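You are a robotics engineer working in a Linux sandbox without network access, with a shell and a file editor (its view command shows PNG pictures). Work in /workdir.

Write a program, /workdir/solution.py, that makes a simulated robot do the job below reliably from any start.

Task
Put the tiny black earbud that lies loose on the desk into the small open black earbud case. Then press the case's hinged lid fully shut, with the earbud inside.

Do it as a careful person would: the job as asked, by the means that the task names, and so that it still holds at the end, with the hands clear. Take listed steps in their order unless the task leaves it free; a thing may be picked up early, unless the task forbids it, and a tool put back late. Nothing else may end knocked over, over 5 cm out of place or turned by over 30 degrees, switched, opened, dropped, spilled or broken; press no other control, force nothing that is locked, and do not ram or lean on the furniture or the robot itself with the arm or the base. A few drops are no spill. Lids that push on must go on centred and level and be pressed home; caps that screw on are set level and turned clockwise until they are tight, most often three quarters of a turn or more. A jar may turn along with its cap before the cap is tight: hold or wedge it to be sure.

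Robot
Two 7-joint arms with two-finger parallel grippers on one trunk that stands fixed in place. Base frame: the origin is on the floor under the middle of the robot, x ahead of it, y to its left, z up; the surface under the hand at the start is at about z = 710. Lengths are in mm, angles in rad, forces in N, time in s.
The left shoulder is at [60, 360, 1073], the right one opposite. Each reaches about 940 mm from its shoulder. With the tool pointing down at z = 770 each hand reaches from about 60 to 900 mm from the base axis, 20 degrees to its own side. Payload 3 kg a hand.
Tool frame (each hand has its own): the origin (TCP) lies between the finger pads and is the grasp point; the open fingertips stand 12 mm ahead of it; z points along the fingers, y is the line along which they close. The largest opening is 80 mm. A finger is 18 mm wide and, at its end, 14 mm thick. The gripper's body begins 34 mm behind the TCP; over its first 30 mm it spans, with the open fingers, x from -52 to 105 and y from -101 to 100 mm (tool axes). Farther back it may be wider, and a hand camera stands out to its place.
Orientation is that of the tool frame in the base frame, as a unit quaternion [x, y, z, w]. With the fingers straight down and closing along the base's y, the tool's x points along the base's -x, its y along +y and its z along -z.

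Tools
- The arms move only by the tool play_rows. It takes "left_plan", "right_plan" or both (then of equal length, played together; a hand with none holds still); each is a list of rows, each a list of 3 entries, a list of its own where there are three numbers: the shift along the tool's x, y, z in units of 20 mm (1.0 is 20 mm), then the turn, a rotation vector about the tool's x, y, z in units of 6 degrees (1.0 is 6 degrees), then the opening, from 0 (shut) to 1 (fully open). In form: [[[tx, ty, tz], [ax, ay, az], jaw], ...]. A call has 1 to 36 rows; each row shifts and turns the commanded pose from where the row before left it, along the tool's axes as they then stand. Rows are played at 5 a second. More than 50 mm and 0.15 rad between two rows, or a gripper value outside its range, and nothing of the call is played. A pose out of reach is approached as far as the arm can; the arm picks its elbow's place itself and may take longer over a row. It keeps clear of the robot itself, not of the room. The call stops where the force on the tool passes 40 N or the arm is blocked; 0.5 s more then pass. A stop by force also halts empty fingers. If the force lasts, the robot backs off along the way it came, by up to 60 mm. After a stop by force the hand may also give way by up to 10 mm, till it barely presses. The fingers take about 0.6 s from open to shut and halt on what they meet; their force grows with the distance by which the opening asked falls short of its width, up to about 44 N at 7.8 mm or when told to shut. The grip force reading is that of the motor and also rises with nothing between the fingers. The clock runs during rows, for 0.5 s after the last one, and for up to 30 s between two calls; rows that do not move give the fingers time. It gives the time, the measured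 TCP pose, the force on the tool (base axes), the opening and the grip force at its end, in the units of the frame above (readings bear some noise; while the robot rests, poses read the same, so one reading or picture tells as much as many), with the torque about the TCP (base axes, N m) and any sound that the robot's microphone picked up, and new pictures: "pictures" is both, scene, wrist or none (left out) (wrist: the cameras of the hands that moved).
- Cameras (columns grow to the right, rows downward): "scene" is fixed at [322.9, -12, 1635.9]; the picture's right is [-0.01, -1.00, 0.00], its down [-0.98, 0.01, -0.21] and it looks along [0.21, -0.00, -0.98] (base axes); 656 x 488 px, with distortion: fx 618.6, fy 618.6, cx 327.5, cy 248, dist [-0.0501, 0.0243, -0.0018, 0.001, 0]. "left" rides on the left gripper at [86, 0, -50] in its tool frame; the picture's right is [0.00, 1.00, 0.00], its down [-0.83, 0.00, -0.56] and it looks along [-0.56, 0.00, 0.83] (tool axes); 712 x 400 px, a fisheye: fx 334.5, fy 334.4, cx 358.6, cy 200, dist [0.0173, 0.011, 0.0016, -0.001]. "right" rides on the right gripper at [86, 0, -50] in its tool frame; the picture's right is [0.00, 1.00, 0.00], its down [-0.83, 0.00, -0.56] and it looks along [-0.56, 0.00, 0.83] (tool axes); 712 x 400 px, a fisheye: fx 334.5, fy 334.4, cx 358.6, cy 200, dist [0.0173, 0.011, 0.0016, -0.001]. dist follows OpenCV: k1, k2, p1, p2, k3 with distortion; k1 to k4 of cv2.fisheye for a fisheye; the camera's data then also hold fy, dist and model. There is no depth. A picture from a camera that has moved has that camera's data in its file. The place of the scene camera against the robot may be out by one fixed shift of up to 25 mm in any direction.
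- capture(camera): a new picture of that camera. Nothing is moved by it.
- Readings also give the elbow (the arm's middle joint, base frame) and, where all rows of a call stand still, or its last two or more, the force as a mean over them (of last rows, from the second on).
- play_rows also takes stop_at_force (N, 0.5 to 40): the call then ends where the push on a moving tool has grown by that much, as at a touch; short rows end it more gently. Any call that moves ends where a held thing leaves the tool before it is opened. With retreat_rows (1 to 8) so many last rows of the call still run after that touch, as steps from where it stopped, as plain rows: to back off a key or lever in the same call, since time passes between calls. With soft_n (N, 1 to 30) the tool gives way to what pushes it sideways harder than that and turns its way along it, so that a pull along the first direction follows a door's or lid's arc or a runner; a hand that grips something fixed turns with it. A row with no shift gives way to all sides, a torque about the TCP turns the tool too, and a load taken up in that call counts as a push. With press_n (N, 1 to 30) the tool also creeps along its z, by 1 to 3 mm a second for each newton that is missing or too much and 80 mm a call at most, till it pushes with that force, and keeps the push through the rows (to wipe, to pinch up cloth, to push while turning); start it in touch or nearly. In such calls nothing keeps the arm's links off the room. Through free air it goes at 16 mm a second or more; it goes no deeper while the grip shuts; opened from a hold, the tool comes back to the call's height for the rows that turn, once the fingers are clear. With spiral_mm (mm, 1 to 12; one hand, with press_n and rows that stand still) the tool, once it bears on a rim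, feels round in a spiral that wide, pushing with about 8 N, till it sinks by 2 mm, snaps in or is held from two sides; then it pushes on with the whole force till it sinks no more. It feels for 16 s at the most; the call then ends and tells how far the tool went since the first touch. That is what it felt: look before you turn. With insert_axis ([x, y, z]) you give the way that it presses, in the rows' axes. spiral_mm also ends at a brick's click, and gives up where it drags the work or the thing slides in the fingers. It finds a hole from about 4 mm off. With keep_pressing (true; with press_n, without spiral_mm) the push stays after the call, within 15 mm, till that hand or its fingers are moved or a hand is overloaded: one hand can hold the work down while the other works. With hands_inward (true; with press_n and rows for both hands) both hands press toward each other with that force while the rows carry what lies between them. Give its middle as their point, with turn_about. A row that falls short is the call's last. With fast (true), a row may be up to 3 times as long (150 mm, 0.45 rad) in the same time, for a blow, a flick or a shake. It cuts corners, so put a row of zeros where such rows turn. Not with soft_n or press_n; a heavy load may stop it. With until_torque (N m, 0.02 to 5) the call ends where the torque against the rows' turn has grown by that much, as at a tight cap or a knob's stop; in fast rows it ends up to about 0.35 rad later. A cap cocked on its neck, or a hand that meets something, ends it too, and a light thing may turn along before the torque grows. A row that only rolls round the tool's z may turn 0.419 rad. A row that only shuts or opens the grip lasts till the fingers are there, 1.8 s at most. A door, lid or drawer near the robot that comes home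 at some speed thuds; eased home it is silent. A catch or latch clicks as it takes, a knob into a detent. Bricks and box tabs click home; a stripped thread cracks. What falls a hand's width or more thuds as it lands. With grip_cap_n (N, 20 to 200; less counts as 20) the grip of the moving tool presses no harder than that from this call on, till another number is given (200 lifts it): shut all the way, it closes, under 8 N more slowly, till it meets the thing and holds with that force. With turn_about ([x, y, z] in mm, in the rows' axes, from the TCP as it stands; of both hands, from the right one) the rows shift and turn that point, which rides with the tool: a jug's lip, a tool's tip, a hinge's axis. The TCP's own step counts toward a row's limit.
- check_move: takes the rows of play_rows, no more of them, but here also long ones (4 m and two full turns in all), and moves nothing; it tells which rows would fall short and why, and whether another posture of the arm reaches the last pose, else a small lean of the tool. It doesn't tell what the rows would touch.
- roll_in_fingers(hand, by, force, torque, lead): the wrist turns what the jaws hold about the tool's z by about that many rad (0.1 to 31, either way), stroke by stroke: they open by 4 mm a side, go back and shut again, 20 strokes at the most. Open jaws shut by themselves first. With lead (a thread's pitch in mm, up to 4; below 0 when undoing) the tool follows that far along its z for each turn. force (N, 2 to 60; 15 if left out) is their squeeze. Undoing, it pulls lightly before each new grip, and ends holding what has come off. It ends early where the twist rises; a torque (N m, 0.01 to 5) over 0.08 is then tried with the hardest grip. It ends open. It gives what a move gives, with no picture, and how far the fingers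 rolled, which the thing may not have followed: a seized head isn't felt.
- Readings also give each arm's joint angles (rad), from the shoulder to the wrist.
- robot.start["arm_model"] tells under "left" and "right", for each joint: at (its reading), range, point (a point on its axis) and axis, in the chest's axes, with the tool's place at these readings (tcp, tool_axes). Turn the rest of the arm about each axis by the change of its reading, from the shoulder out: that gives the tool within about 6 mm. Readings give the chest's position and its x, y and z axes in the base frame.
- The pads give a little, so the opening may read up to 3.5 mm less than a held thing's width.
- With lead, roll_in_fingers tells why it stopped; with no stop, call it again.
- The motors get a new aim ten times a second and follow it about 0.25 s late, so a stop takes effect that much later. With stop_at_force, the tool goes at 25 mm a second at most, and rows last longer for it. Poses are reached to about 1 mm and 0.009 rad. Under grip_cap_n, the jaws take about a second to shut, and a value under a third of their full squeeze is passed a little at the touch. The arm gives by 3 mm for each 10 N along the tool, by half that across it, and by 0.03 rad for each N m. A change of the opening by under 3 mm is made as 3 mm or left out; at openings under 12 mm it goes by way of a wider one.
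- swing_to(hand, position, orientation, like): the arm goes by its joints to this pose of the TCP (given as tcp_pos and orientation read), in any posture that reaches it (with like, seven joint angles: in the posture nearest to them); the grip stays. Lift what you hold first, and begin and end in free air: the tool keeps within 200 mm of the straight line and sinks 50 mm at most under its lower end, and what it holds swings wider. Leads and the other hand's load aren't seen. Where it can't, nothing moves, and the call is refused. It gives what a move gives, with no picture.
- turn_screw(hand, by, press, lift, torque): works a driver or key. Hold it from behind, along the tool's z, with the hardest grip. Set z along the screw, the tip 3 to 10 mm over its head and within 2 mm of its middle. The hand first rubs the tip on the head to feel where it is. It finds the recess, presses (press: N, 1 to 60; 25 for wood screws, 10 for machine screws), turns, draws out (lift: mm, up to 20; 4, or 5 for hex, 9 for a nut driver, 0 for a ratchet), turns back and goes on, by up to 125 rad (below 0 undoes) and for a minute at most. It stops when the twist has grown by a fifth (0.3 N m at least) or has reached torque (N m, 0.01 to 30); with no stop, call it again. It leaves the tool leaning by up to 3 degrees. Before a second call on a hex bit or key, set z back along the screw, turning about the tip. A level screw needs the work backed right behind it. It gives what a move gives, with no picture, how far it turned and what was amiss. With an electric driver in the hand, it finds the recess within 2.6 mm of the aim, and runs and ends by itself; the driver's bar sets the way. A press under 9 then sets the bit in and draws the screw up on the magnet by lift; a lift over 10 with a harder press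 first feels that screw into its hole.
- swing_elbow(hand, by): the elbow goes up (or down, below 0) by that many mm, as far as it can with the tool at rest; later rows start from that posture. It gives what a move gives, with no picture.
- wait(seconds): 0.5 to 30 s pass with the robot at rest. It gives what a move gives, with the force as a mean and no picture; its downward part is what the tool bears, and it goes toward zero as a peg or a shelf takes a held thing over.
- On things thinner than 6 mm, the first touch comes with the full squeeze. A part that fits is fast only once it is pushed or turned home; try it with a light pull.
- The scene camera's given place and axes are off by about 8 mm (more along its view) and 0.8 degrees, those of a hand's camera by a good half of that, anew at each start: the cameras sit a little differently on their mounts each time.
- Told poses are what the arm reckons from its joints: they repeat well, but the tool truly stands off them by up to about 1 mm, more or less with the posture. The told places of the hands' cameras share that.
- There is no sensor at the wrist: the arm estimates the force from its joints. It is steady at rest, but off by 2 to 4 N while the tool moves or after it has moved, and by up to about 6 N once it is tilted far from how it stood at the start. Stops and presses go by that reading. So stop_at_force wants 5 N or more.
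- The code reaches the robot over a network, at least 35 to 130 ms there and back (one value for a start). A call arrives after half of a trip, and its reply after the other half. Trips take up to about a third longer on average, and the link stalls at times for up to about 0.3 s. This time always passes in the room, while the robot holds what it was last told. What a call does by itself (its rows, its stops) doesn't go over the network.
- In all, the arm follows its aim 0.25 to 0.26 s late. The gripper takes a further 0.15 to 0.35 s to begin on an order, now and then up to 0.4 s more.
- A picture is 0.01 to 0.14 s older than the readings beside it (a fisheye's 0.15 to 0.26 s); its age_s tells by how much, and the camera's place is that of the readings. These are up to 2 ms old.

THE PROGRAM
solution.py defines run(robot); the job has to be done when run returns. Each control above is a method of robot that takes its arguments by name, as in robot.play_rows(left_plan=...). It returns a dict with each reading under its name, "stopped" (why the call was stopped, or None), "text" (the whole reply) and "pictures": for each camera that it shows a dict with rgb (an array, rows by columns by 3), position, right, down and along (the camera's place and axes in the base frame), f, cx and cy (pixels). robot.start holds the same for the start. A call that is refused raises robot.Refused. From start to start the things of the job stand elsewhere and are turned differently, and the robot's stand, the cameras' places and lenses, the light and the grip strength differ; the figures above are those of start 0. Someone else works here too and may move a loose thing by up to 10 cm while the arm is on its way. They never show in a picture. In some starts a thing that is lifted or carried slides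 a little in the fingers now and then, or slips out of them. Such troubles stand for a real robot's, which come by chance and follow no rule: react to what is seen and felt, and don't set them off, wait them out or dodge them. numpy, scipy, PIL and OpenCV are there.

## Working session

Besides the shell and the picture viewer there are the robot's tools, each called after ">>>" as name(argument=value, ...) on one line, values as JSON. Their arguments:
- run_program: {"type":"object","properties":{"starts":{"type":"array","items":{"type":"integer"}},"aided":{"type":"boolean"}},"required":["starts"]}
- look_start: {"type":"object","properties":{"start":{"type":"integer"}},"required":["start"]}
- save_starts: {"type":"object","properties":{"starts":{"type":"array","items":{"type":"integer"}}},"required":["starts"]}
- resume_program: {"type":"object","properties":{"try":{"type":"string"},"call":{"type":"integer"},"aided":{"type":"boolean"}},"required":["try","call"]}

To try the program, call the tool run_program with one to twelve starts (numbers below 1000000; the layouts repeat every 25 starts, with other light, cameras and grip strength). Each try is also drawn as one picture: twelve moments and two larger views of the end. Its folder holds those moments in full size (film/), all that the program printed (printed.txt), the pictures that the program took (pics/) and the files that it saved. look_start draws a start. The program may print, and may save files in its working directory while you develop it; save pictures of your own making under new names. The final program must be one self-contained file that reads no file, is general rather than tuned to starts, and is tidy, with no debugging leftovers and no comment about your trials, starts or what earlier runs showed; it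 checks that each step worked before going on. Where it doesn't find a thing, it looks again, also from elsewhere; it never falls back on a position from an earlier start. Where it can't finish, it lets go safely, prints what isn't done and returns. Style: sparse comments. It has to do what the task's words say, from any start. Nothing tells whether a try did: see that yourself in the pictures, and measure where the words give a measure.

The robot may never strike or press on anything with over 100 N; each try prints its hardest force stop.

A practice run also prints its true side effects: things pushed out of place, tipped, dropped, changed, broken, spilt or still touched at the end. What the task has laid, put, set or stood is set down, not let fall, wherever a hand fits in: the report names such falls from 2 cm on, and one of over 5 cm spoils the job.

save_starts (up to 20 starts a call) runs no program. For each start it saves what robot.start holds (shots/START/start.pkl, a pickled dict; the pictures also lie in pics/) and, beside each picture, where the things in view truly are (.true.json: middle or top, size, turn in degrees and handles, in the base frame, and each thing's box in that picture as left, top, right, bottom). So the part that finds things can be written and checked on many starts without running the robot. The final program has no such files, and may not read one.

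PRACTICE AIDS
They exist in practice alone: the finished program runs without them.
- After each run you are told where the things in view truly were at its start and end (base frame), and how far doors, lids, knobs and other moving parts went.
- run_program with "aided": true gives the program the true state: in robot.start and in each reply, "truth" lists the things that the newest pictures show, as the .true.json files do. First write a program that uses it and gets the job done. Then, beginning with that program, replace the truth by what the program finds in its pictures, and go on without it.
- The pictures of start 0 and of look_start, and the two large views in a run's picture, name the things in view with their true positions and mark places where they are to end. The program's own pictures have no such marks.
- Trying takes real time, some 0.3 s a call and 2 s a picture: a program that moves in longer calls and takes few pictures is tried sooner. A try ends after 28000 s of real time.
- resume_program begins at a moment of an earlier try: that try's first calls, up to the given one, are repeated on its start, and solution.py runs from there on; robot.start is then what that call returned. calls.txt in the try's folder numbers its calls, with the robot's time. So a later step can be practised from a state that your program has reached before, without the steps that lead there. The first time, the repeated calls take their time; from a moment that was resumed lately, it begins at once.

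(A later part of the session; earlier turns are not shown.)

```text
truly, at the end (base frame, mm): earbud case middle [487.0, 132.0, 720.0], turned -22.0 degrees; earbud case lid middle [487.0, 132.0, 736.0], turned to 0.2 degrees (shut 0.0, open 100.0); microphone forearm middle [456.0, 240.0, 884.0], turned to -0.0 degrees (shut -40.0, open 60.0); headset middle [450.0, 385.0, 801.0], turned -90.0 degrees; microphone arm middle [385.0, 246.0, 813.0], turned to 0.0 degrees (shut -50.0, open 15.0); small monitor middle [628.0, -418.0, 846.0], turned to -0.0 degrees (shut 0.0, open 20.0); u key middle [413.0, -436.0, 732.0], slid to -0.0 (shut 0.0, open 3.0); i key middle [413.0, -455.0, 732.0], slid to -0.0 (shut 0.0, open 3.0); j key middle [394.0, -441.0, 731.0], slid to -0.0 (shut 0.0, open 3.0); eight key middle [432.0, -446.0, 733.0], slid to -0.0 (shut 0.0, open 3.0); y key middle [413.0, -417.0, 732.0], slid to -0.0 (shut 0.0, open 3.0); seven key middle [432.0, -427.0, 733.0], slid to -0.0 (shut 0.0, open 3.0); h key middle [394.0, -422.0, 731.0], slid to -0.0 (shut 0.0, open 3.0); k key middle [394.0, -460.0, 731.0], slid to -0.0 (shut 0.0, open 3.0); nine key middle [432.0, -465.0, 733.0], slid to -0.0 (shut 0.0, open 3.0); o key middle [413.0, -474.0, 732.0], slid to -0.0 (shut 0.0, open 3.0)
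truly, parts that move: earbud case lid turns from 0 (shut) to 100 (open) degrees: 100 at the start, -0 to 100 on the way, 0.2 at the end; microphone forearm turns from -40 (shut) to 60 (open) degrees: -0 at the start, -0 to -0 on the way, -0 at the end; microphone arm turns from -50 (shut) to 15 (open) degrees: 0 at the start, 0 to 0 on the way, 0 at the end; microphone mute button slides from 0 (shut) to 2 (open) mm: -0 at the start, -0 to -0 on the way, -0 at the end; microphone turns from -10 (shut) to 45 (open) degrees: -0 at the start, -0 to -0 on the way, -0 at the end; esc key slides from 0 (shut) to 3 (open) mm: -0 at the start, -0 to -0 on the way, -0 at the end; tick key slides from 0 (shut) to 3 (open) mm: -0 at the start, -0 to -0 on the way, -0 at the end; function one key slides from 0 (shut) to 3 (open) mm: -0 at the start, -0 to -0 on the way, -0 at the end
Trying again: the case is not seen where it was.
Done: the earbud is in the case and the lid is shut.

start 770: the program ran to its end; ended at 276 s after 85 calls; force stops 0; side effects: none; picture: runs/063_start770/film.png
truly, at the start (base frame, mm): earbud middle [456.0, 52.0, 716.0], turned 159.0 degrees; earbud case middle [498.0, 127.0, 720.0], turned 175.0 degrees; earbud case lid middle [496.0, 100.0, 747.0], turned to 100.0 degrees (shut 0.0, open 100.0); microphone forearm middle [656.0, 290.0, 884.0], turned to -0.0 degrees (shut -40.0, open 60.0); microphone arm middle [585.0, 296.0, 813.0], turned to 0.0 degrees (shut -50.0, open 15.0); microphone mute button middle [571.0, 190.0, 893.0], slid to -0.0 (shut 0.0, open 2.0); microphone middle [564.0, 174.0, 860.0], turned to -0.0 degrees (shut -10.0, open 45.0); headset middle [650.0, 435.0, 801.0], turned -90.0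 degrees; left ctrl key middle [556.0, -246.0, 729.0], slid to -0.0 (shut 0.0, open 3.0); left shift key middle [575.0, -255.0, 730.0], slid to -0.0 (shut 0.0, open 3.0); caps key middle [594.0, -251.0, 731.0], slid to -0.0 (shut 0.0, open 3.0); steel tumbler middle [761.0, 56.0, 796.0], turned -90.0 degrees; sys key middle [556.0, -270.0, 729.0], slid to -0.0 (shut 0.0, open 3.0); tab key middle [613.0, -248.0, 732.0], slid to -0.0 (shut 0.0, open 3.0); brown phone middle [807.0, -109.0, 828.0], turned 1.0 degrees; tick key middle [632.0, -244.0, 733.0], slid to -0.0 (shut 0.0, open 3.0)
truly, at the end (base frame, mm): earbud middle [490.0, 96.0, 720.0], turned -92.0 degrees; earbud case middle [489.0, 95.0, 720.0], turned 164.0 degrees; earbud case lid middle [489.0, 95.0, 736.0], turned to -0.0 degrees (shut 0.0, open 100.0); microphone arm middle [585.0, 296.0, 813.0], turned to 0.0 degrees (shut -50.0, open 15.0); microphone mute button middle [571.0, 190.0, 893.0], slid to -0.0 (shut 0.0, open 2.0); microphone forearm middle [656.0, 290.0, 884.0], turned to -0.0 degrees (shut -40.0, open 60.0); aluminium wrist rest middle [493.0, -390.0, 722.0], turned -90.0 degrees; microphone middle [564.0, 174.0, 860.0], turned to -0.0 degrees (shut -10.0, open 45.0); right alt key middle [556.0, -434.0, 729.0], slid to -0.0 (shut 0.0, open 3.0); fn key middle [556.0, -453.0, 729.0], slid to -0.0 (shut 0.0, open 3.0); right ctrl key middle [556.0, -472.0, 729.0], slid to -0.0 (shut 0.0, open 3.0); left key middle [556.0, -491.0, 729.0], slid to -0.0 (shut 0.0, open 3.0); down key middle [556.0, -510.0, 729.0], slid to -0.0 (shut 0.0, open 3.0); space key middle [556.0, -365.0, 729.0], slid to -0.0 (shut 0.0, open 3.0); dot key middle [575.0, -438.0, 730.0], slid to -0.0 (shut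 0.0, open 3.0); comma key middle [575.0, -419.0, 730.0], slid to -0.0 (shut 0.0, open 3.0)
truly, parts that move: earbud case lid turns from 0 (shut) to 100 (open) degrees: 100 at the start, -0 to 100 on the way, -0 at the end; microphone forearm turns from -40 (shut) to 60 (open) degrees: -0 at the start, -0 to -0 on the way, -0 at the end; microphone arm turns from -50 (shut) to 15 (open) degrees: 0 at the start, 0 to 0 on the way, 0 at the end; microphone mute button slides from 0 (shut) to 2 (open) mm: -0 at the start, -0 to -0 on the way, -0 at the end; microphone turns from -10 (shut) to 45 (open) degrees: -0 at the start, -0 to -0 on the way, -0 at the end; left ctrl key slides from 0 (shut) to 3 (open) mm: -0 at the start, -0 to -0 on the way, -0 at the end; left shift key slides from 0 (shut) to 3 (open) mm: -0 at the start, -0 to -0 on the way, -0 at the end; caps key slides from 0 (shut) to 3 (open) mm: -0 at the start, -0 to -0 on the way, -0 at the end
Trying again: the case is not seen where it was.
Done: the earbud is in the case and the lid is shut.

start 751: the program ran to its end; ended at 249 s after 85 calls; force stops 0; side effects: none; picture: runs/063_start751/film.png
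truly, at the start (base frame, mm): earbud middle [608.0, -72.0, 716.0], turned 69.0 degrees; earbud case middle [518.0, 112.0, 720.0], turned 79.0 degrees; earbud case lid middle [491.0, 117.0, 747.0], turned to 100.0 degrees (shut 0.0, open 100.0); microphone arm middle [585.0, 246.0, 813.0], turned to 0.0 degrees (shut -50.0, open 15.0); microphone forearm middle [656.0, 240.0, 884.0], turned to -0.0 degrees (shut -40.0, open 60.0); microphone mute button middle [571.0, 141.0, 893.0], slid to -0.0 (shut 0.0, open 2.0); microphone middle [564.0, 124.0, 860.0], turned to -0.0 degrees (shut -10.0, open 45.0); headset middle [650.0, 385.0, 801.0], turned -90.0 degrees; brown phone middle [807.0, -159.0, 828.0], turned 1.0 degrees; steel tumbler middle [761.0, 6.0, 796.0], turned -90.0 degrees; tick key middle [632.0, -293.0, 733.0], slid to -0.0 (shut 0.0, open 3.0); esc key middle [651.0, -293.0, 734.0], slid to -0.0 (shut 0.0, open 3.0); tab key middle [613.0, -298.0, 732.0], slid to -0.0 (shut 0.0, open 3.0); caps key middle [594.0, -301.0, 731.0], slid to -0.0 (shut 0.0, open 3.0); left ctrl key middle [556.0, -296.0, 729.0], slid to -0.0 (shut 0.0, open 3.0); left shift key middle [575.0, -305.0, 730.0], slid to -0.0 (shut 0.0, open 3.0)
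truly, at the end (base frame, mm): earbud case middle [483.0, 112.0, 720.0], turned 80.0 degrees; earbud case lid middle [483.0, 112.0, 736.0], turned to -0.0 degrees (shut 0.0, open 100.0); aluminium wrist rest middle [493.0, -440.0, 722.0], turned -90.0 degrees; microphone arm middle [585.0, 246.0, 813.0], turned to 0.0 degrees (shut -50.0, open 15.0); microphone forearm middle [656.0, 240.0, 884.0], turned to -0.0 degrees (shut -40.0, open 60.0); space key middle [556.0, -415.0, 729.0], slid to -0.0 (shut 0.0, open 3.0); right alt key middle [556.0, -483.0, 729.0], slid to -0.0 (shut 0.0, open 3.0); fn key middle [556.0, -502.0, 729.0], slid to -0.0 (shut 0.0, open 3.0); n key middle [575.0, -431.0, 730.0], slid to -0.0 (shut 0.0, open 3.0); m key middle [575.0, -450.0, 730.0], slid to -0.0 (shut 0.0, open 3.0); right ctrl key middle [556.0, -521.0, 729.0], slid to -0.0 (shut 0.0, open 3.0); b key middle [575.0, -412.0, 730.0], slid to -0.0 (shut 0.0, open 3.0); comma key middle [575.0, -469.0, 730.0], slid to -0.0 (shut 0.0, open 3.0); microphone mute button middle [571.0, 141.0, 893.0], slid to -0.0 (shut 0.0, open 2.0); v key middle [575.0, -393.0, 730.0], slid to -0.0 (shut 0.0, open 3.0); dot key middle [575.0, -488.0, 730.0], slid to -0.0 (shut 0.0, open 3.0)
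truly, parts that move: earbud case lid turns from 0 (shut) to 100 (open) degrees: 100 at the start, -0 to 100 on the way, -0 at the end; microphone arm turns from -50 (shut) to 15 (open) degrees: 0 at the start, 0 to 0 on the way, 0 at the end; microphone forearm turns from -40 (shut) to 60 (open) degrees: -0 at the start, -0 to -0 on the way, -0 at the end; microphone mute button slides from 0 (shut) to 2 (open) mm: -0 at the start, -0 to -0 on the way, -0 at the end; microphone turns from -10 (shut) to 45 (open) degrees: -0 at the start, -0 to -0 on the way, -0 at the end; tick key slides from 0 (shut) to 3 (open) mm: -0 at the start, -0 to -0 on the way, -0 at the end; esc key slides from 0 (shut) to 3 (open) mm: -0 at the start, -0 to -0 on the way, -0 at the end; tab key slides from 0 (shut) to 3 (open) mm: -0 at the start, -0 to -0 on the way, -0 at the end
Done: the earbud is in the case and the lid is shut.

start 780: the program ran to its end; ended at 377 s after 115 calls; force stops 0; side effects: none; picture: runs/063_start780/film.png
truly, at the start (base frame, mm): earbud middle [822.0, 67.0, 716.0], turned -27.0 degrees; earbud case middle [846.0, -5.0, 720.0], turned 106.0 degrees; earbud case lid middle [820.0, -13.0, 747.0], turned to 100.0 degrees (shut 0.0, open 100.0); left ctrl key middle [856.0, -296.0, 729.0], slid to -0.0 (shut 0.0, open 3.0); sys key middle [856.0, -320.0, 729.0], slid to -0.0 (shut 0.0, open 3.0); microphone mute button middle [871.0, 140.0, 893.0], slid to -0.0 (shut 0.0, open 2.0); left alt key middle [856.0, -344.0, 729.0], slid to -0.0 (shut 0.0, open 3.0); aluminium wrist rest middle [793.0, -440.0, 722.0], turned -90.0 degrees; left shift key middle [875.0, -306.0, 730.0], slid to -0.0 (shut 0.0, open 3.0);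 microphone middle [864.0, 124.0, 860.0], turned to -0.0 degrees (shut -10.0, open 45.0); z key middle [875.0, -336.0, 730.0], slid to -0.0 (shut 0.0, open 3.0); x key middle [875.0, -355.0, 730.0], slid to -0.0 (shut 0.0, open 3.0); caps key middle [894.0, -301.0, 731.0], slid to -0.0 (shut 0.0, open 3.0); c key middle [875.0, -374.0, 730.0], slid to -0.0 (shut 0.0, open 3.0); a key middle [894.0, -327.0, 731.0], slid to -0.0 (shut 0.0, open 3.0); space key middle [856.0, -415.0, 729.0], slid to -0.0 (shut 0.0, open 3.0)
truly, at the end (base frame, mm): earbud case middle [826.0, 11.0, 720.0], turned 107.0 degrees; earbud case lid middle [826.0, 11.0, 736.0], turned to -0.0 degrees (shut 0.0, open 100.0)
truly, parts that move: earbud case lid turns from 0 (shut) to 100 (open) degrees: 100 at the start, -0 to 100 on the way, -0 at the end; left ctrl key slides from 0 (shut) to 3 (open) mm: -0 at the start, -0 to -0 on the way, -0 at the end; sys key slides from 0 (shut) to 3 (open) mm: -0 at the start, -0 to -0 on the way, -0 at the end; microphone mute button slides from 0 (shut) to 2 (open) mm: -0 at the start, -0 to -0 on the way, -0 at the end; left alt key slides from 0 (shut) to 3 (open) mm: -0 at the start, -0 to -0 on the way, -0 at the end; left shift key slides from 0 (shut) to 3 (open) mm: -0 at the start, -0 to -0 on the way, -0 at the end; microphone turns from -10 (shut) to 45 (open) degrees: -0 at the start, -0 to -0 on the way, -0 at the end; z key slides from 0 (shut) to 3 (open) mm: -0 at the start, -0 to -0 on the way, -0 at the end
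Trying again: the case is not seen where it was.
Trying again: the case is not seen where it was.
Done: the earbud is in the case and the lid is shut.

start 802: the program ran to its end; ended at 641 s after 202 calls; force stops 0; side effects: none; picture: runs/063_start802/film.png
truly, at the start (base frame, mm): earbud middle [449.0, 42.0, 716.0], turned 146.0 degrees; earbud case middle [613.0, -41.0, 720.0], turned 7.0 degrees; earbud case lid middle [610.0, -14.0, 747.0], turned to 100.0 degrees (shut 0.0, open 100.0); microphone mute button middle [521.0, 90.0, 893.0], slid to -0.0 (shut 0.0, open 2.0); microphone forearm middle [606.0, 190.0, 884.0], turned to -0.0 degrees (shut -40.0, open 60.0); microphone arm middle [535.0, 196.0, 813.0], turned to 0.0 degrees (shut -50.0, open 15.0); microphone middle [514.0, 74.0, 860.0], turned to -0.0 degrees (shut -10.0, open 45.0); headset middle [600.0, 335.0, 801.0], turned -90.0 degrees; left ctrl key middle [506.0, -346.0, 729.0], slid to -0.0 (shut 0.0, open 3.0); brown phone middle [757.0, -209.0, 828.0], turned 1.0 degrees; caps key middle [544.0, -351.0, 731.0], slid to -0.0 (shut 0.0, open 3.0); left shift key middle [525.0, -355.0, 730.0], slid to -0.0 (shut 0.0, open 3.0); tab key middle [563.0, -348.0, 732.0], slid to -0.0 (shut 0.0, open 3.0); tick key middle [582.0, -344.0, 733.0], slid to -0.0 (shut 0.0, open 3.0); sys key middle [506.0, -370.0, 729.0], slid to -0.0 (shut 0.0, open 3.0); esc key middle [601.0, -344.0, 734.0], slid to -0.0 (shut 0.0, open 3.0)
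truly, at the end (base frame, mm): earbud case middle [577.0, -18.0, 720.0], turned 107.0 degrees; earbud case lid middle [577.0, -18.0, 736.0], turned to -0.0 degrees (shut 0.0, open 100.0); aluminium wrist rest middle [443.0, -490.0, 722.0], turned -90.0 degrees; space key middle [506.0, -465.0, 729.0], slid to -0.0 (shut 0.0, open 3.0); left alt key middle [506.0, -393.0, 729.0], slid to -0.0 (shut 0.0, open 3.0); v key middle [525.0, -443.0, 730.0], slid to -0.0 (shut 0.0, open 3.0); c key middle [525.0, -424.0, 730.0], slid to -0.0 (shut 0.0, open 3.0); b key middle [525.0, -462.0, 730.0], slid to -0.0 (shut 0.0, open 3.0); sys key middle [506.0, -370.0, 729.0], slid to -0.0 (shut 0.0, open 3.0); x key middle [525.0, -405.0, 730.0], slid to -0.0 (shut 0.0, open 3.0); n key middle [525.0, -481.0, 730.0], slid to -0.0 (shut 0.0, open 3.0); z key middle [525.0, -386.0, 730.0], slid to -0.0 (shut 0.0, open 3.0); m key middle [525.0, -500.0, 730.0], slid to -0.0 (shut 0.0, open 3.0); right alt key middle [506.0, -534.0, 729.0], slid to -0.0 (shut 0.0, open 3.0); left ctrl key middle [506.0, -346.0, 729.0], slid to -0.0 (shut 0.0, open 3.0); f key middle [544.0, -434.0, 731.0], slid to -0.0 (shut 0.0, open 3.0)
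truly, parts that move: earbud case lid turns from 0 (shut) to 100 (open) degrees: 100 at the start, -0 to 100 on the way, -0 at the end; microphone mute button slides from 0 (shut) to 2 (open) mm: -0 at the start, -0 to -0 on the way, -0 at the end; microphone forearm turns from -40 (shut) to 60 (open) degrees: -0 at the start, -0 to -0 on the way, -0 at the end; microphone arm turns from -50 (shut) to 15 (open) degrees: 0 at the start, 0 to 0 on the way, 0 at the end; microphone turns from -10 (shut) to 45 (open) degrees: -0 at the start, -0 to -0 on the way, -0 at the end; left ctrl key slides from 0 (shut) to 3 (open) mm: -0 at the start, -0 to -0 on the way, -0 at the end; caps key slides from 0 (shut) to 3 (open) mm: -0 at the start, -0 to -0 on the way, -0 at the end; left shift key slides from 0 (shut) to 3 (open) mm: -0 at the start, -0 to -0 on the way, -0 at the end
Trying again: the case is not seen where it was.
Trying again: no safe way to put the case back.
Trying again: no safe way to put the case back.
Trying again: no safe way to put the case back.
Trying again: no safe way to put the case back.
Not done: the case is out of its place.

start 803: the program ran to its end; ended at 210 s after 77 calls; force stops 0; side effects: none; picture: runs/063_start803/film.png
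truly, at the start (base frame, mm): earbud middle [568.0, 4.0, 716.0], turned -78.0 degrees; earbud case middle [483.0, 115.0, 720.0], turned 179.0 degrees; earbud case lid middle [482.0, 88.0, 747.0], turned to 100.0 degrees (shut 0.0, open 100.0); microphone arm middle [585.0, 296.0, 813.0], turned to 0.0 degrees (shut -50.0, open 15.0); microphone forearm middle [656.0, 290.0, 884.0], turned to -0.0 degrees (shut -40.0, open 60.0); microphone mute button middle [571.0, 191.0, 893.0], slid to -0.0 (shut 0.0, open 2.0); headset middle [650.0, 435.0, 801.0], turned -90.0 degrees; microphone middle [564.0, 174.0, 860.0], turned to -0.0 degrees (shut -10.0, open 45.0); brown phone middle [807.0, -109.0, 828.0], turned 1.0 degrees; tick key middle [632.0, -243.0, 733.0], slid to -0.0 (shut 0.0, open 3.0); esc key middle [651.0, -243.0, 734.0], slid to -0.0 (shut 0.0, open 3.0); tab key middle [613.0, -248.0, 732.0], slid to -0.0 (shut 0.0, open 3.0); caps key middle [594.0, -251.0, 731.0], slid to -0.0 (shut 0.0, open 3.0); one key middle [632.0, -262.0, 733.0], slid to -0.0 (shut 0.0, open 3.0); function one key middle [651.0, -262.0, 734.0], slid to -0.0 (shut 0.0, open 3.0); left shift key middle [575.0, -255.0, 730.0], slid to -0.0 (shut 0.0, open 3.0)
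truly, at the end (base frame, mm): earbud middle [484.0, 116.0, 720.0], turned -102.0 degrees; earbud case middle [483.0, 116.0, 720.0], turned 178.0 degrees; earbud case lid middle [483.0, 116.0, 736.0], turned to 0.1 degrees (shut 0.0, open 100.0); microphone arm middle [585.0, 296.0, 813.0], turned to 0.0 degrees (shut -50.0, open 15.0); microphone mute button middle [571.0, 191.0, 893.0], slid to -0.0 (shut 0.0, open 2.0); microphone forearm middle [656.0, 290.0, 884.0], turned to -0.0 degrees (shut -40.0, open 60.0); aluminium wrist rest middle [493.0, -390.0, 722.0], turned -90.0 degrees; microphone middle [564.0, 174.0, 860.0], turned to -0.0 degrees (shut -10.0, open 45.0); right alt key middle [556.0, -433.0, 729.0], slid to -0.0 (shut 0.0, open 3.0); fn key middle [556.0, -452.0, 729.0], slid to -0.0 (shut 0.0, open 3.0); right ctrl key middle [556.0, -471.0, 729.0], slid to -0.0 (shut 0.0, open 3.0); left key middle [556.0, -490.0, 729.0], slid to -0.0 (shut 0.0, open 3.0); down key middle [556.0, -509.0, 729.0], slid to -0.0 (shut 0.0, open 3.0); space key middle [556.0, -365.0, 729.0], slid to -0.0 (shut 0.0, open 3.0); dot key middle [575.0, -438.0, 730.0], slid to -0.0 (shut 0.0, open 3.0); slash key middle [575.0, -457.0, 730.0], slid to -0.0 (shut 0.0, open 3.0)
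truly, parts that move: earbud case lid turns from 0 (shut) to 100 (open) degrees: 100 at the start, -0 to 100 on the way, 0.1 at the end; microphone arm turns from -50 (shut) to 15 (open) degrees: 0 at the start, 0 to 0 on the way, 0 at the end; microphone forearm turns from -40 (shut) to 60 (open) degrees: -0 at the start, -0 to -0 on the way, -0 at the end; microphone mute button slides from 0 (shut) to 2 (open) mm: -0 at the start, -0 to -0 on the way, -0 at the end; microphone turns from -10 (shut) to 45 (open) degrees: -0 at the start, -0 to -0 on the way, -0 at the end; tick key slides from 0 (shut) to 3 (open) mm: -0 at the start, -0 to -0 on the way, -0 at the end; esc key slides from 0 (shut) to 3 (open) mm: -0 at the start, -0 to -0 on the way, -0 at the end; tab key slides from 0 (shut) to 3 (open) mm: -0 at the start, -0 to -0 on the way, -0 at the end
Done: the earbud is in the case and the lid is shut.

start 804: the program ran to its end; ended at 196 s after 72 calls; force stops 0; side effects: none; picture: runs/063_start804/film.png
truly, at the start (base frame, mm): earbud middle [644.0, -54.0, 716.0], turned 143.0 degrees; earbud case middle [554.0, -12.0, 720.0], turned 176.0 degrees; earbud case lid middle [552.0, -39.0, 747.0], turned to 100.0 degrees (shut 0.0, open 100.0); microphone forearm middle [706.0, 190.0, 884.0], turned to -0.0 degrees (shut -40.0, open 60.0); microphone arm middle [635.0, 196.0, 813.0], turned to 0.0 degrees (shut -50.0, open 15.0); microphone mute button middle [621.0, 90.0, 893.0], slid to -0.0 (shut 0.0, open 2.0); microphone middle [614.0, 74.0, 860.0], turned to -0.0 degrees (shut -10.0, open 45.0); headset middle [700.0, 335.0, 801.0], turned -90.0 degrees; left ctrl key middle [606.0, -346.0, 729.0], slid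 to -0.0 (shut 0.0, open 3.0); left shift key middle [625.0, -356.0, 730.0], slid to -0.0 (shut 0.0, open 3.0); caps key middle [644.0, -351.0, 731.0], slid to -0.0 (shut 0.0, open 3.0); sys key middle [606.0, -370.0, 729.0], slid to -0.0 (shut 0.0, open 3.0); tab key middle [663.0, -348.0, 732.0], slid to -0.0 (shut 0.0, open 3.0); tick key middle [682.0, -344.0, 733.0], slid to -0.0 (shut 0.0, open 3.0); a key middle [644.0, -377.0, 731.0], slid to -0.0 (shut 0.0, open 3.0); z key middle [625.0, -386.0, 730.0], slid to -0.0 (shut 0.0, open 3.0)
truly, at the end (base frame, mm): earbud middle [538.0, -56.0, 720.0], turned 64.0 degrees; earbud case middle [539.0, -50.0, 720.0], turned 153.0 degrees; earbud case lid middle [539.0, -50.0, 736.0], turned to -0.0 degrees (shut 0.0, open 100.0); aluminium wrist rest middle [543.0, -490.0, 722.0], turned -90.0 degrees; space key middle [606.0, -465.0, 729.0], slid to -0.0 (shut 0.0, open 3.0); left alt key middle [606.0, -393.0, 729.0], slid to -0.0 (shut 0.0, open 3.0); sys key middle [606.0, -370.0, 729.0], slid to -0.0 (shut 0.0, open 3.0); v key middle [625.0, -443.0, 730.0], slid to -0.0 (shut 0.0, open 3.0); c key middle [625.0, -424.0, 730.0], slid to -0.0 (shut 0.0, open 3.0); b key middle [625.0, -462.0, 730.0], slid to -0.0 (shut 0.0, open 3.0); right alt key middle [606.0, -534.0, 729.0], slid to -0.0 (shut 0.0, open 3.0); left ctrl key middle [606.0, -346.0, 729.0], slid to -0.0 (shut 0.0, open 3.0); x key middle [625.0, -405.0, 730.0], slid to -0.0 (shut 0.0, open 3.0); n key middle [625.0, -481.0, 730.0], slid to -0.0 (shut 0.0, open 3.0); z key middle [625.0, -386.0, 730.0], slid to -0.0 (shut 0.0, open 3.0); m key middle [625.0, -500.0, 730.0], slid to -0.0 (shut 0.0, open 3.0)
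truly, parts that move: earbud case lid turns from 0 (shut) to 100 (open) degrees: 100 at the start, -0 to 100 on the way, -0 at the end; microphone forearm turns from -40 (shut) to 60 (open) degrees: -0 at the start, -0 to -0 on the way, -0 at the end; microphone arm turns from -50 (shut) to 15 (open) degrees: 0 at the start, 0 to 0 on the way, 0 at the end; microphone mute button slides from 0 (shut) to 2 (open) mm: -0 at the start, -0 to -0 on the way, -0 at the end; microphone turns from -10 (shut) to 45 (open) degrees: -0 at the start, -0 to -0 on the way, -0 at the end; left ctrl key slides from 0 (shut) to 3 (open) mm: -0 at the start, -0 to -0 on the way, -0 at the end; left shift key slides from 0 (shut) to 3 (open) mm: -0 at the start, -0 to -0 on the way, -0 at the end; caps key slides from 0 (shut) to 3 (open) mm: -0 at the start, -0 to -0 on the way, -0 at the end
Trying again: the case is not seen where it was.
Done: the earbud is in the case and the lid is shut.

start 806: the program ran to its end; ended at 189 s after 75 calls; force stops 0; side effects: none; picture: runs/063_start806/film.png
truly, at the start (base frame, mm): earbud middle [524.0, 9.0, 716.0], turned 24.0 degrees; earbud case middle [476.0, 72.0, 720.0], turned 16.0 degrees; earbud case lid middle [469.0, 98.0, 747.0], turned to 100.0 degrees (shut 0.0, open 100.0); microphone mute button middle [571.0, 190.0, 893.0], slid to -0.0 (shut 0.0, open 2.0); microphone forearm middle [656.0, 290.0, 884.0], turned to -0.0 degrees (shut -40.0, open 60.0); microphone arm middle [585.0, 296.0, 813.0], turned to 0.0 degrees (shut -50.0, open 15.0); microphone middle [564.0, 174.0, 860.0], turned to -0.0 degrees (shut -10.0, open 45.0); brown phone middle [807.0, -109.0, 828.0], turned 1.0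 degrees; headset middle [650.0, 435.0, 801.0], turned -90.0 degrees; small monitor middle [828.0, -368.0, 846.0], turned to -0.0 degrees (shut 0.0, open 20.0); esc key middle [651.0, -244.0, 734.0], slid to -0.0 (shut 0.0, open 3.0); tick key middle [632.0, -244.0, 733.0], slid to -0.0 (shut 0.0, open 3.0); function one key middle [651.0, -263.0, 734.0], slid to -0.0 (shut 0.0, open 3.0); one key middle [632.0, -263.0, 733.0], slid to -0.0 (shut 0.0, open 3.0); tab key middle [613.0, -248.0, 732.0], slid to -0.0 (shut 0.0, open 3.0); function two key middle [651.0, -282.0, 734.0], slid to -0.0 (shut 0.0, open 3.0)
truly, at the end (base frame, mm): earbud middle [470.0, 92.0, 720.0], turned 19.0 degrees; earbud case middle [472.0, 85.0, 720.0], turned 19.0 degrees; earbud case lid middle [472.0, 85.0, 736.0], turned to -0.0 degrees (shut 0.0, open 100.0); microphone arm middle [585.0, 296.0, 813.0], turned to 0.0 degrees (shut -50.0, open 15.0); microphone mute button middle [571.0, 190.0, 893.0], slid to -0.0 (shut 0.0, open 2.0); microphone forearm middle [656.0, 290.0, 884.0], turned to -0.0 degrees (shut -40.0, open 60.0); aluminium wrist rest middle [493.0, -390.0, 722.0], turned -90.0 degrees; microphone middle [564.0, 174.0, 860.0], turned to -0.0 degrees (shut -10.0, open 45.0); right alt key middle [556.0, -434.0, 729.0], slid to -0.0 (shut 0.0, open 3.0); fn key middle [556.0, -453.0, 729.0], slid to -0.0 (shut 0.0, open 3.0); right ctrl key middle [556.0, -472.0, 729.0], slid to -0.0 (shut 0.0, open 3.0); left key middle [556.0, -491.0, 729.0], slid to -0.0 (shut 0.0, open 3.0); down key middle [556.0, -510.0, 729.0], slid to -0.0 (shut 0.0, open 3.0); space key middle [556.0, -365.0, 729.0], slid to -0.0 (shut 0.0, open 3.0); dot key middle [575.0, -438.0,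 730.0], slid to -0.0 (shut 0.0, open 3.0); slash key middle [575.0, -457.0, 730.0], slid to -0.0 (shut 0.0, open 3.0)
truly, parts that move: earbud case lid turns from 0 (shut) to 100 (open) degrees: 100 at the start, -0 to 100 on the way, -0 at the end; microphone mute button slides from 0 (shut) to 2 (open) mm: -0 at the start, -0 to -0 on the way, -0 at the end; microphone forearm turns from -40 (shut) to 60 (open) degrees: -0 at the start, -0 to -0 on the way, -0 at the end; microphone arm turns from -50 (shut) to 15 (open) degrees: 0 at the start, 0 to 0 on the way, 0 at the end; microphone turns from -10 (shut) to 45 (open) degrees: -0 at the start, -0 to -0 on the way, -0 at the end; small monitor turns from 0 (shut) to 20 (open) degrees: -0 at the start, -0 to -0 on the way, -0 at the end; esc key slides from 0 (shut) to 3 (open) mm: -0 at the start, -0 to -0 on the way, -0 at the end; tick key slides from 0 (shut) to 3 (open) mm: -0 at the start, -0 to -0 on the way, -0 at the end
Done: the earbud is in the case and the lid is shut.

start 809: the program ran to its end; ended at 143 s after 55 calls; force stops 0; side effects: none; picture: runs/063_start809/film.png
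truly, at the start (base frame, mm): earbud middle [567.0, 13.0, 716.0], turned -142.0 degrees; earbud case middle [473.0, 2.0, 720.0], turned 171.0 degrees; earbud case lid middle [469.0, -25.0, 747.0], turned to 100.0 degrees (shut 0.0, open 100.0); microphone mute button middle [471.0, 140.0, 893.0], slid to -0.0 (shut 0.0, open 2.0); microphone forearm middle [556.0, 240.0, 884.0], turned to -0.0 degrees (shut -40.0, open 60.0); microphone middle [464.0, 124.0, 860.0], turned to -0.0 degrees (shut -10.0, open 45.0); brown phone middle [707.0, -159.0, 828.0], turned 1.0 degrees; microphone arm middle [485.0, 246.0, 813.0], turned to 0.0 degrees (shut -50.0, open 15.0); small monitor middle [728.0, -418.0, 846.0], turned to -0.0 degrees (shut 0.0, open 20.0); wide monitor middle [845.0, -425.0, 1135.0], turned to 0.0 degrees (shut -5.0, open 5.0); esc key middle [551.0, -294.0, 734.0], slid to -0.0 (shut 0.0, open 3.0); function one key middle [551.0, -313.0, 734.0], slid to -0.0 (shut 0.0, open 3.0); tick key middle [532.0, -294.0, 733.0], slid to -0.0 (shut 0.0, open 3.0); function two key middle [551.0, -332.0, 734.0], slid to -0.0 (shut 0.0, open 3.0); headset middle [550.0, 385.0, 801.0], turned -90.0 degrees; one key middle [532.0, -313.0, 733.0], slid to -0.0 (shut 0.0, open 3.0)
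truly, at the end (base frame, mm): earbud middle [472.0, -12.0, 720.0], turned -90.0 degrees; earbud case middle [473.0, -7.0, 720.0], turned 177.0 degrees; earbud case lid middle [473.0, -7.0, 736.0], turned to -0.0 degrees (shut 0.0, open 100.0); microphone forearm middle [556.0, 240.0, 884.0], turned to -0.0 degrees (shut -40.0, open 60.0); microphone arm middle [485.0, 246.0, 813.0], turned to 0.0 degrees (shut -50.0, open 15.0); headset middle [550.0, 385.0, 801.0], turned -90.0 degrees; space key middle [456.0, -415.0, 729.0], slid to -0.0 (shut 0.0, open 3.0); aluminium wrist rest middle [393.0, -440.0, 722.0], turned -90.0 degrees; right alt key middle [456.0, -484.0, 729.0], slid to -0.0 (shut 0.0, open 3.0); n key middle [475.0, -431.0, 730.0], slid to -0.0 (shut 0.0, open 3.0); m key middle [475.0, -450.0, 730.0], slid to -0.0 (shut 0.0, open 3.0); b key middle [475.0, -412.0, 730.0], slid to -0.0 (shut 0.0, open 3.0); comma key middle [475.0, -469.0, 730.0], slid to -0.0 (shut 0.0, open 3.0); microphone mute button middle [471.0, 140.0, 893.0], slid to -0.0 (shut 0.0, open 2.0); fn key middle [456.0, -503.0, 729.0], slid to -0.0 (shut 0.0, open 3.0); v key middle [475.0, -393.0, 730.0], slid to -0.0 (shut 0.0, open 3.0)
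truly, parts that move: earbud case lid turns from 0 (shut) to 100 (open) degrees: 100 at the start, -0 to 100 on the way, -0 at the end; microphone mute button slides from 0 (shut) to 2 (open) mm: -0 at the start, -0 to -0 on the way, -0 at the end; microphone forearm turns from -40 (shut) to 60 (open) degrees: -0 at the start, -0 to -0 on the way, -0 at the end; microphone turns from -10 (shut) to 45 (open) degrees: -0 at the start, -0 to -0 on the way, -0 at the end; microphone arm turns from -50 (shut) to 15 (open) degrees: 0 at the start, 0 to 0 on the way, 0 at the end; small monitor turns from 0 (shut) to 20 (open) degrees: -0 at the start, -0 to -0 on the way, -0 at the end; wide monitor turns from -5 (shut) to 5 (open) degrees: 0 at the start, 0 to 0 on the way, 0 at the end; esc key slides from 0 (shut) to 3 (open) mm: -0 at the start, -0 to -0 on the way, -0 at the end
Done: the earbud is in the case and the lid is shut.
```

View /workdir/runs/063_start802/film.png

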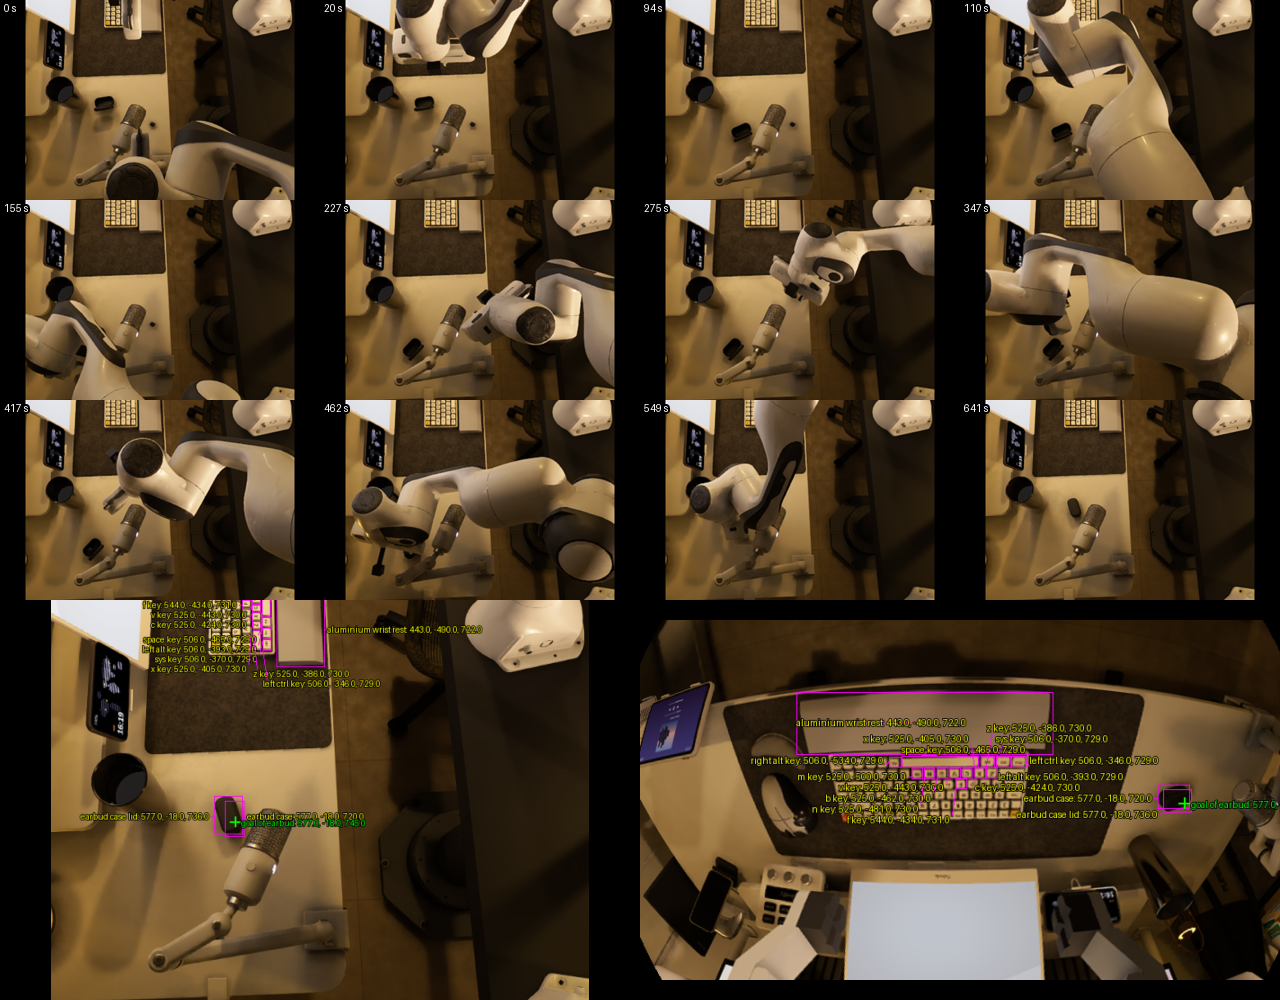

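```bash
cd /workdir; ls runs/063_start802; cat runs/063_start802/printed.txt; cut -c1-200 runs/063_start802/calls.txt | head -220; ls dev
```

```text
calls.txt
film
film.png
pics
printed.txt
solution.py
Trying again: the case is not seen where it was.
Trying again: no safe way to put the case back.
Trying again: no safe way to put the case back.
Trying again: no safe way to put the case back.
Trying again: no safe way to put the case back.
Not done: the case is out of its place.
1 2.4 s play_rows
2 4.8 s play_rows
3 7.8 s play_rows
4 9.0 s wait
5 9.1 s capture
6 14.8 s play_rows
7 15.9 s wait
8 16.1 s capture
9 20.4 s play_rows
10 21.5 s wait
11 21.6 s capture
12 54.4 s play_rows
13 55.5 s wait
14 55.7 s capture
15 56.9 s wait
16 57.9 s play_rows
17 60.8 s play_rows
18 61.9 s wait
19 62.0 s capture
20 94.5 s play_rows
21 100.1 s play_rows
22 101.2 s wait
23 101.3 s capture
24 109.8 s play_rows
25 111.0 s wait
26 111.0 s capture
27 123.2 s play_rows
28 124.3 s wait
29 124.4 s capture
30 125.5 s play_rows
31 127.0 s play_rows
32 129.4 s play_rows
33 132.9 s play_rows
34 134.0 s wait
35 134.1 s capture
36 155.0 s play_rows
37 156.1 s wait
38 156.2 s capture
39 157.3 s play_rows
40 158.8 s play_rows
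41 161.2 s play_rows
42 164.1 s play_rows
43 165.2 s wait
44 165.4 s capture
45 197.1 s play_rows
46 198.2 s wait
47 198.3 s capture
48 199.4 s play_rows
49 200.9 s play_rows
50 203.3 s play_rows
51 205.4 s play_rows
52 206.5 s wait
53 206.6 s capture
54 227.0 s play_rows
55 231.1 s play_rows
56 232.2 s wait
57 232.3 s capture
58 233.3 s play_rows
59 235.6 s play_rows
60 239.9 s play_rows
61 241.8 s play_rows
62 242.9 s wait
63 243.0 s capture
64 246.3 s play_rows
65 248.1 s play_rows
66 249.9 s play_rows
67 251.5 s play_rows
68 258.6 s play_rows
69 259.7 s wait
70 259.8 s capture
71 275.3 s play_rows
72 276.6 s wait
73 276.7 s capture
74 277.8 s play_rows
75 279.9 s play_rows
76 283.4 s play_rows
77 285.1 s play_rows
78 286.8 s play_rows
79 288.6 s play_rows
80 290.6 s play_rows
81 292.2 s play_rows
82 298.8 s play_rows
83 299.9 s wait
84 300.0 s capture
85 315.0 s play_rows
86 316.1 s wait
87 316.1 s capture
88 317.2 s play_rows
89 319.3 s play_rows
90 323.1 s play_rows
91 324.7 s play_rows
92 346.7 s play_rows
93 350.3 s play_rows
94 351.4 s wait
95 351.5 s capture
96 352.6 s play_rows
97 353.9 s play_rows
98 355.9 s play_rows
99 357.1 s play_rows
100 359.0 s play_rows
101 360.1 s wait
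102 360.2 s capture
103 371.5 s play_rows
104 372.6 s wait
105 372.7 s capture
106 379.7 s play_rows
107 380.8 s wait
108 380.9 s capture
109 386.1 s play_rows
110 387.2 s wait
111 387.3 s capture
112 392.9 s play_rows
113 394.0 s wait
114 394.1 s capture
115 401.0 s play_rows
116 402.1 s wait
117 402.2 s capture
118 406.8 s play_rows
119 407.9 s wait
120 408.1 s capture
121 416.7 s play_rows
122 417.8 s wait
123 418.0 s capture
124 427.0 s play_rows
125 428.1 s wait
126 428.2 s capture
127 429.3 s play_rows
128 431.4 s play_rows
129 433.2 s play_rows
130 434.6 s play_rows
131 436.0 s play_rows
132 437.4 s play_rows
133 438.8 s play_rows
134 446.4 s play_rows
135 447.6 s play_rows
136 450.2 s play_rows
137 451.3 s wait
138 451.4 s capture
139 460.0 s play_rows
140 461.1 s wait
141 461.2 s capture
142 462.4 s play_rows
143 468.6 s play_rows
144 470.2 s play_rows
145 473.6 s play_rows
146 474.7 s wait
147 474.8 s capture
148 478.2 s play_rows
149 479.3 s wait
150 479.4 s capture
151 485.9 s play_rows
152 487.0 s wait
153 487.1 s capture
154 493.1 s play_rows
155 494.2 s wait
156 494.3 s capture
157 517.8 s play_rows
158 532.6 s play_rows
159 534.6 s play_rows
160 535.7 s wait
161 535.8 s capture
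162 536.9 s play_rows
163 539.1 s play_rows
164 542.5 s play_rows
165 548.5 s play_rows
166 549.7 s play_rows
167 551.7 s play_rows
168 553.5 s play_rows
169 557.3 s play_rows
170 558.4 s wait
171 558.6 s capture
172 575.9 s play_rows
173 577.0 s wait
174 577.1 s capture
175 578.2 s play_rows
176 580.5 s play_rows
177 583.7 s play_rows
178 586.5 s play_rows
179 587.7 s play_rows
180 589.7 s play_rows
181 591.6 s play_rows
182 596.2 s play_rows
183 597.3 s wait
184 597.4 s capture
185 603.9 s wait
186 604.9 s play_rows
187 605.9 s play_rows
188 607.0 s wait
189 607.1 s capture
190 613.5 s wait
191 614.5 s play_rows
192 615.5 s play_rows
193 616.6 s wait
194 616.7 s capture
195 622.8 s wait
196 623.8 s play_rows
197 624.9 s play_rows
198 626.0 s wait
199 626.1 s capture
200 632.3 s wait
201 633.3 s play_rows
202 641.0 s play_rows
aided.py
build.sh
c1.py
c10.py
c11.py
c12.py
c13.py
c14.py
c15.py
c16.py
c2.py
c3.py
c4.py
c5.py
c6.py
c7.py
c8.py
c9.py
calib.pkl
cam.py
d.sh
d1.pkl
d_plan_via.bak
e1.py
e2.py
e3.py
fake.py
feas.py
feas2.py
feas3.py
fit0.py
g1.py
g2.py
g3.py
geo.py
glint.pkl
h1.py
h2.py
hullfit.py
inject.py
inside.py
kin0.py
lib0.py
log1.pkl
log2.pkl
log3.pkl
m1.py
m2.py
mc.py
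mf.py
mk.sh
mont.py
mounts.pkl
mr.py
probe_hull.py
probe_link.py
probe_tum.py
rec.py
rep.py
s1.py
s2.py
s3.py
sg.py
sheet.py
sim.py
sim_old.py
sub.py
t1.py
t10.py
t11.py
t12.py
t2.py
t3.py
t4.py
t5.py
t6.py
t7.py
t8.py
t9.py
tidy.py
tr.py
tr2.sh
tum.py
v1.py
v10.py
v2.py
v3.py
v4.py
v5.py
v6.py
v7.py
v8.py
v9.py
vl.py
w1.py
w2.py
w3.py
w4.py
w5.py
x20.py
x216.py
x7.py
x7b.py
x_carry.py
x_drop.py
x_drop2.py
x_drop3.py
x_lid.py
x_lid2.py
x_lid3.py
x_lid4.py
xi.py
xn.py
xold.py
xp.py
xq.py
xq2.py
xu.py
xv.py
y1.py
y10.py
y11.py
y12.py
y2.py
y3.py
y4.py
y5.py
y6.py
y7.py
y8.py
y9.py
z1.py
z2.py
z3.py
z4.py
z5.py
z6.py
z7.py
z8.py
z9.py
```

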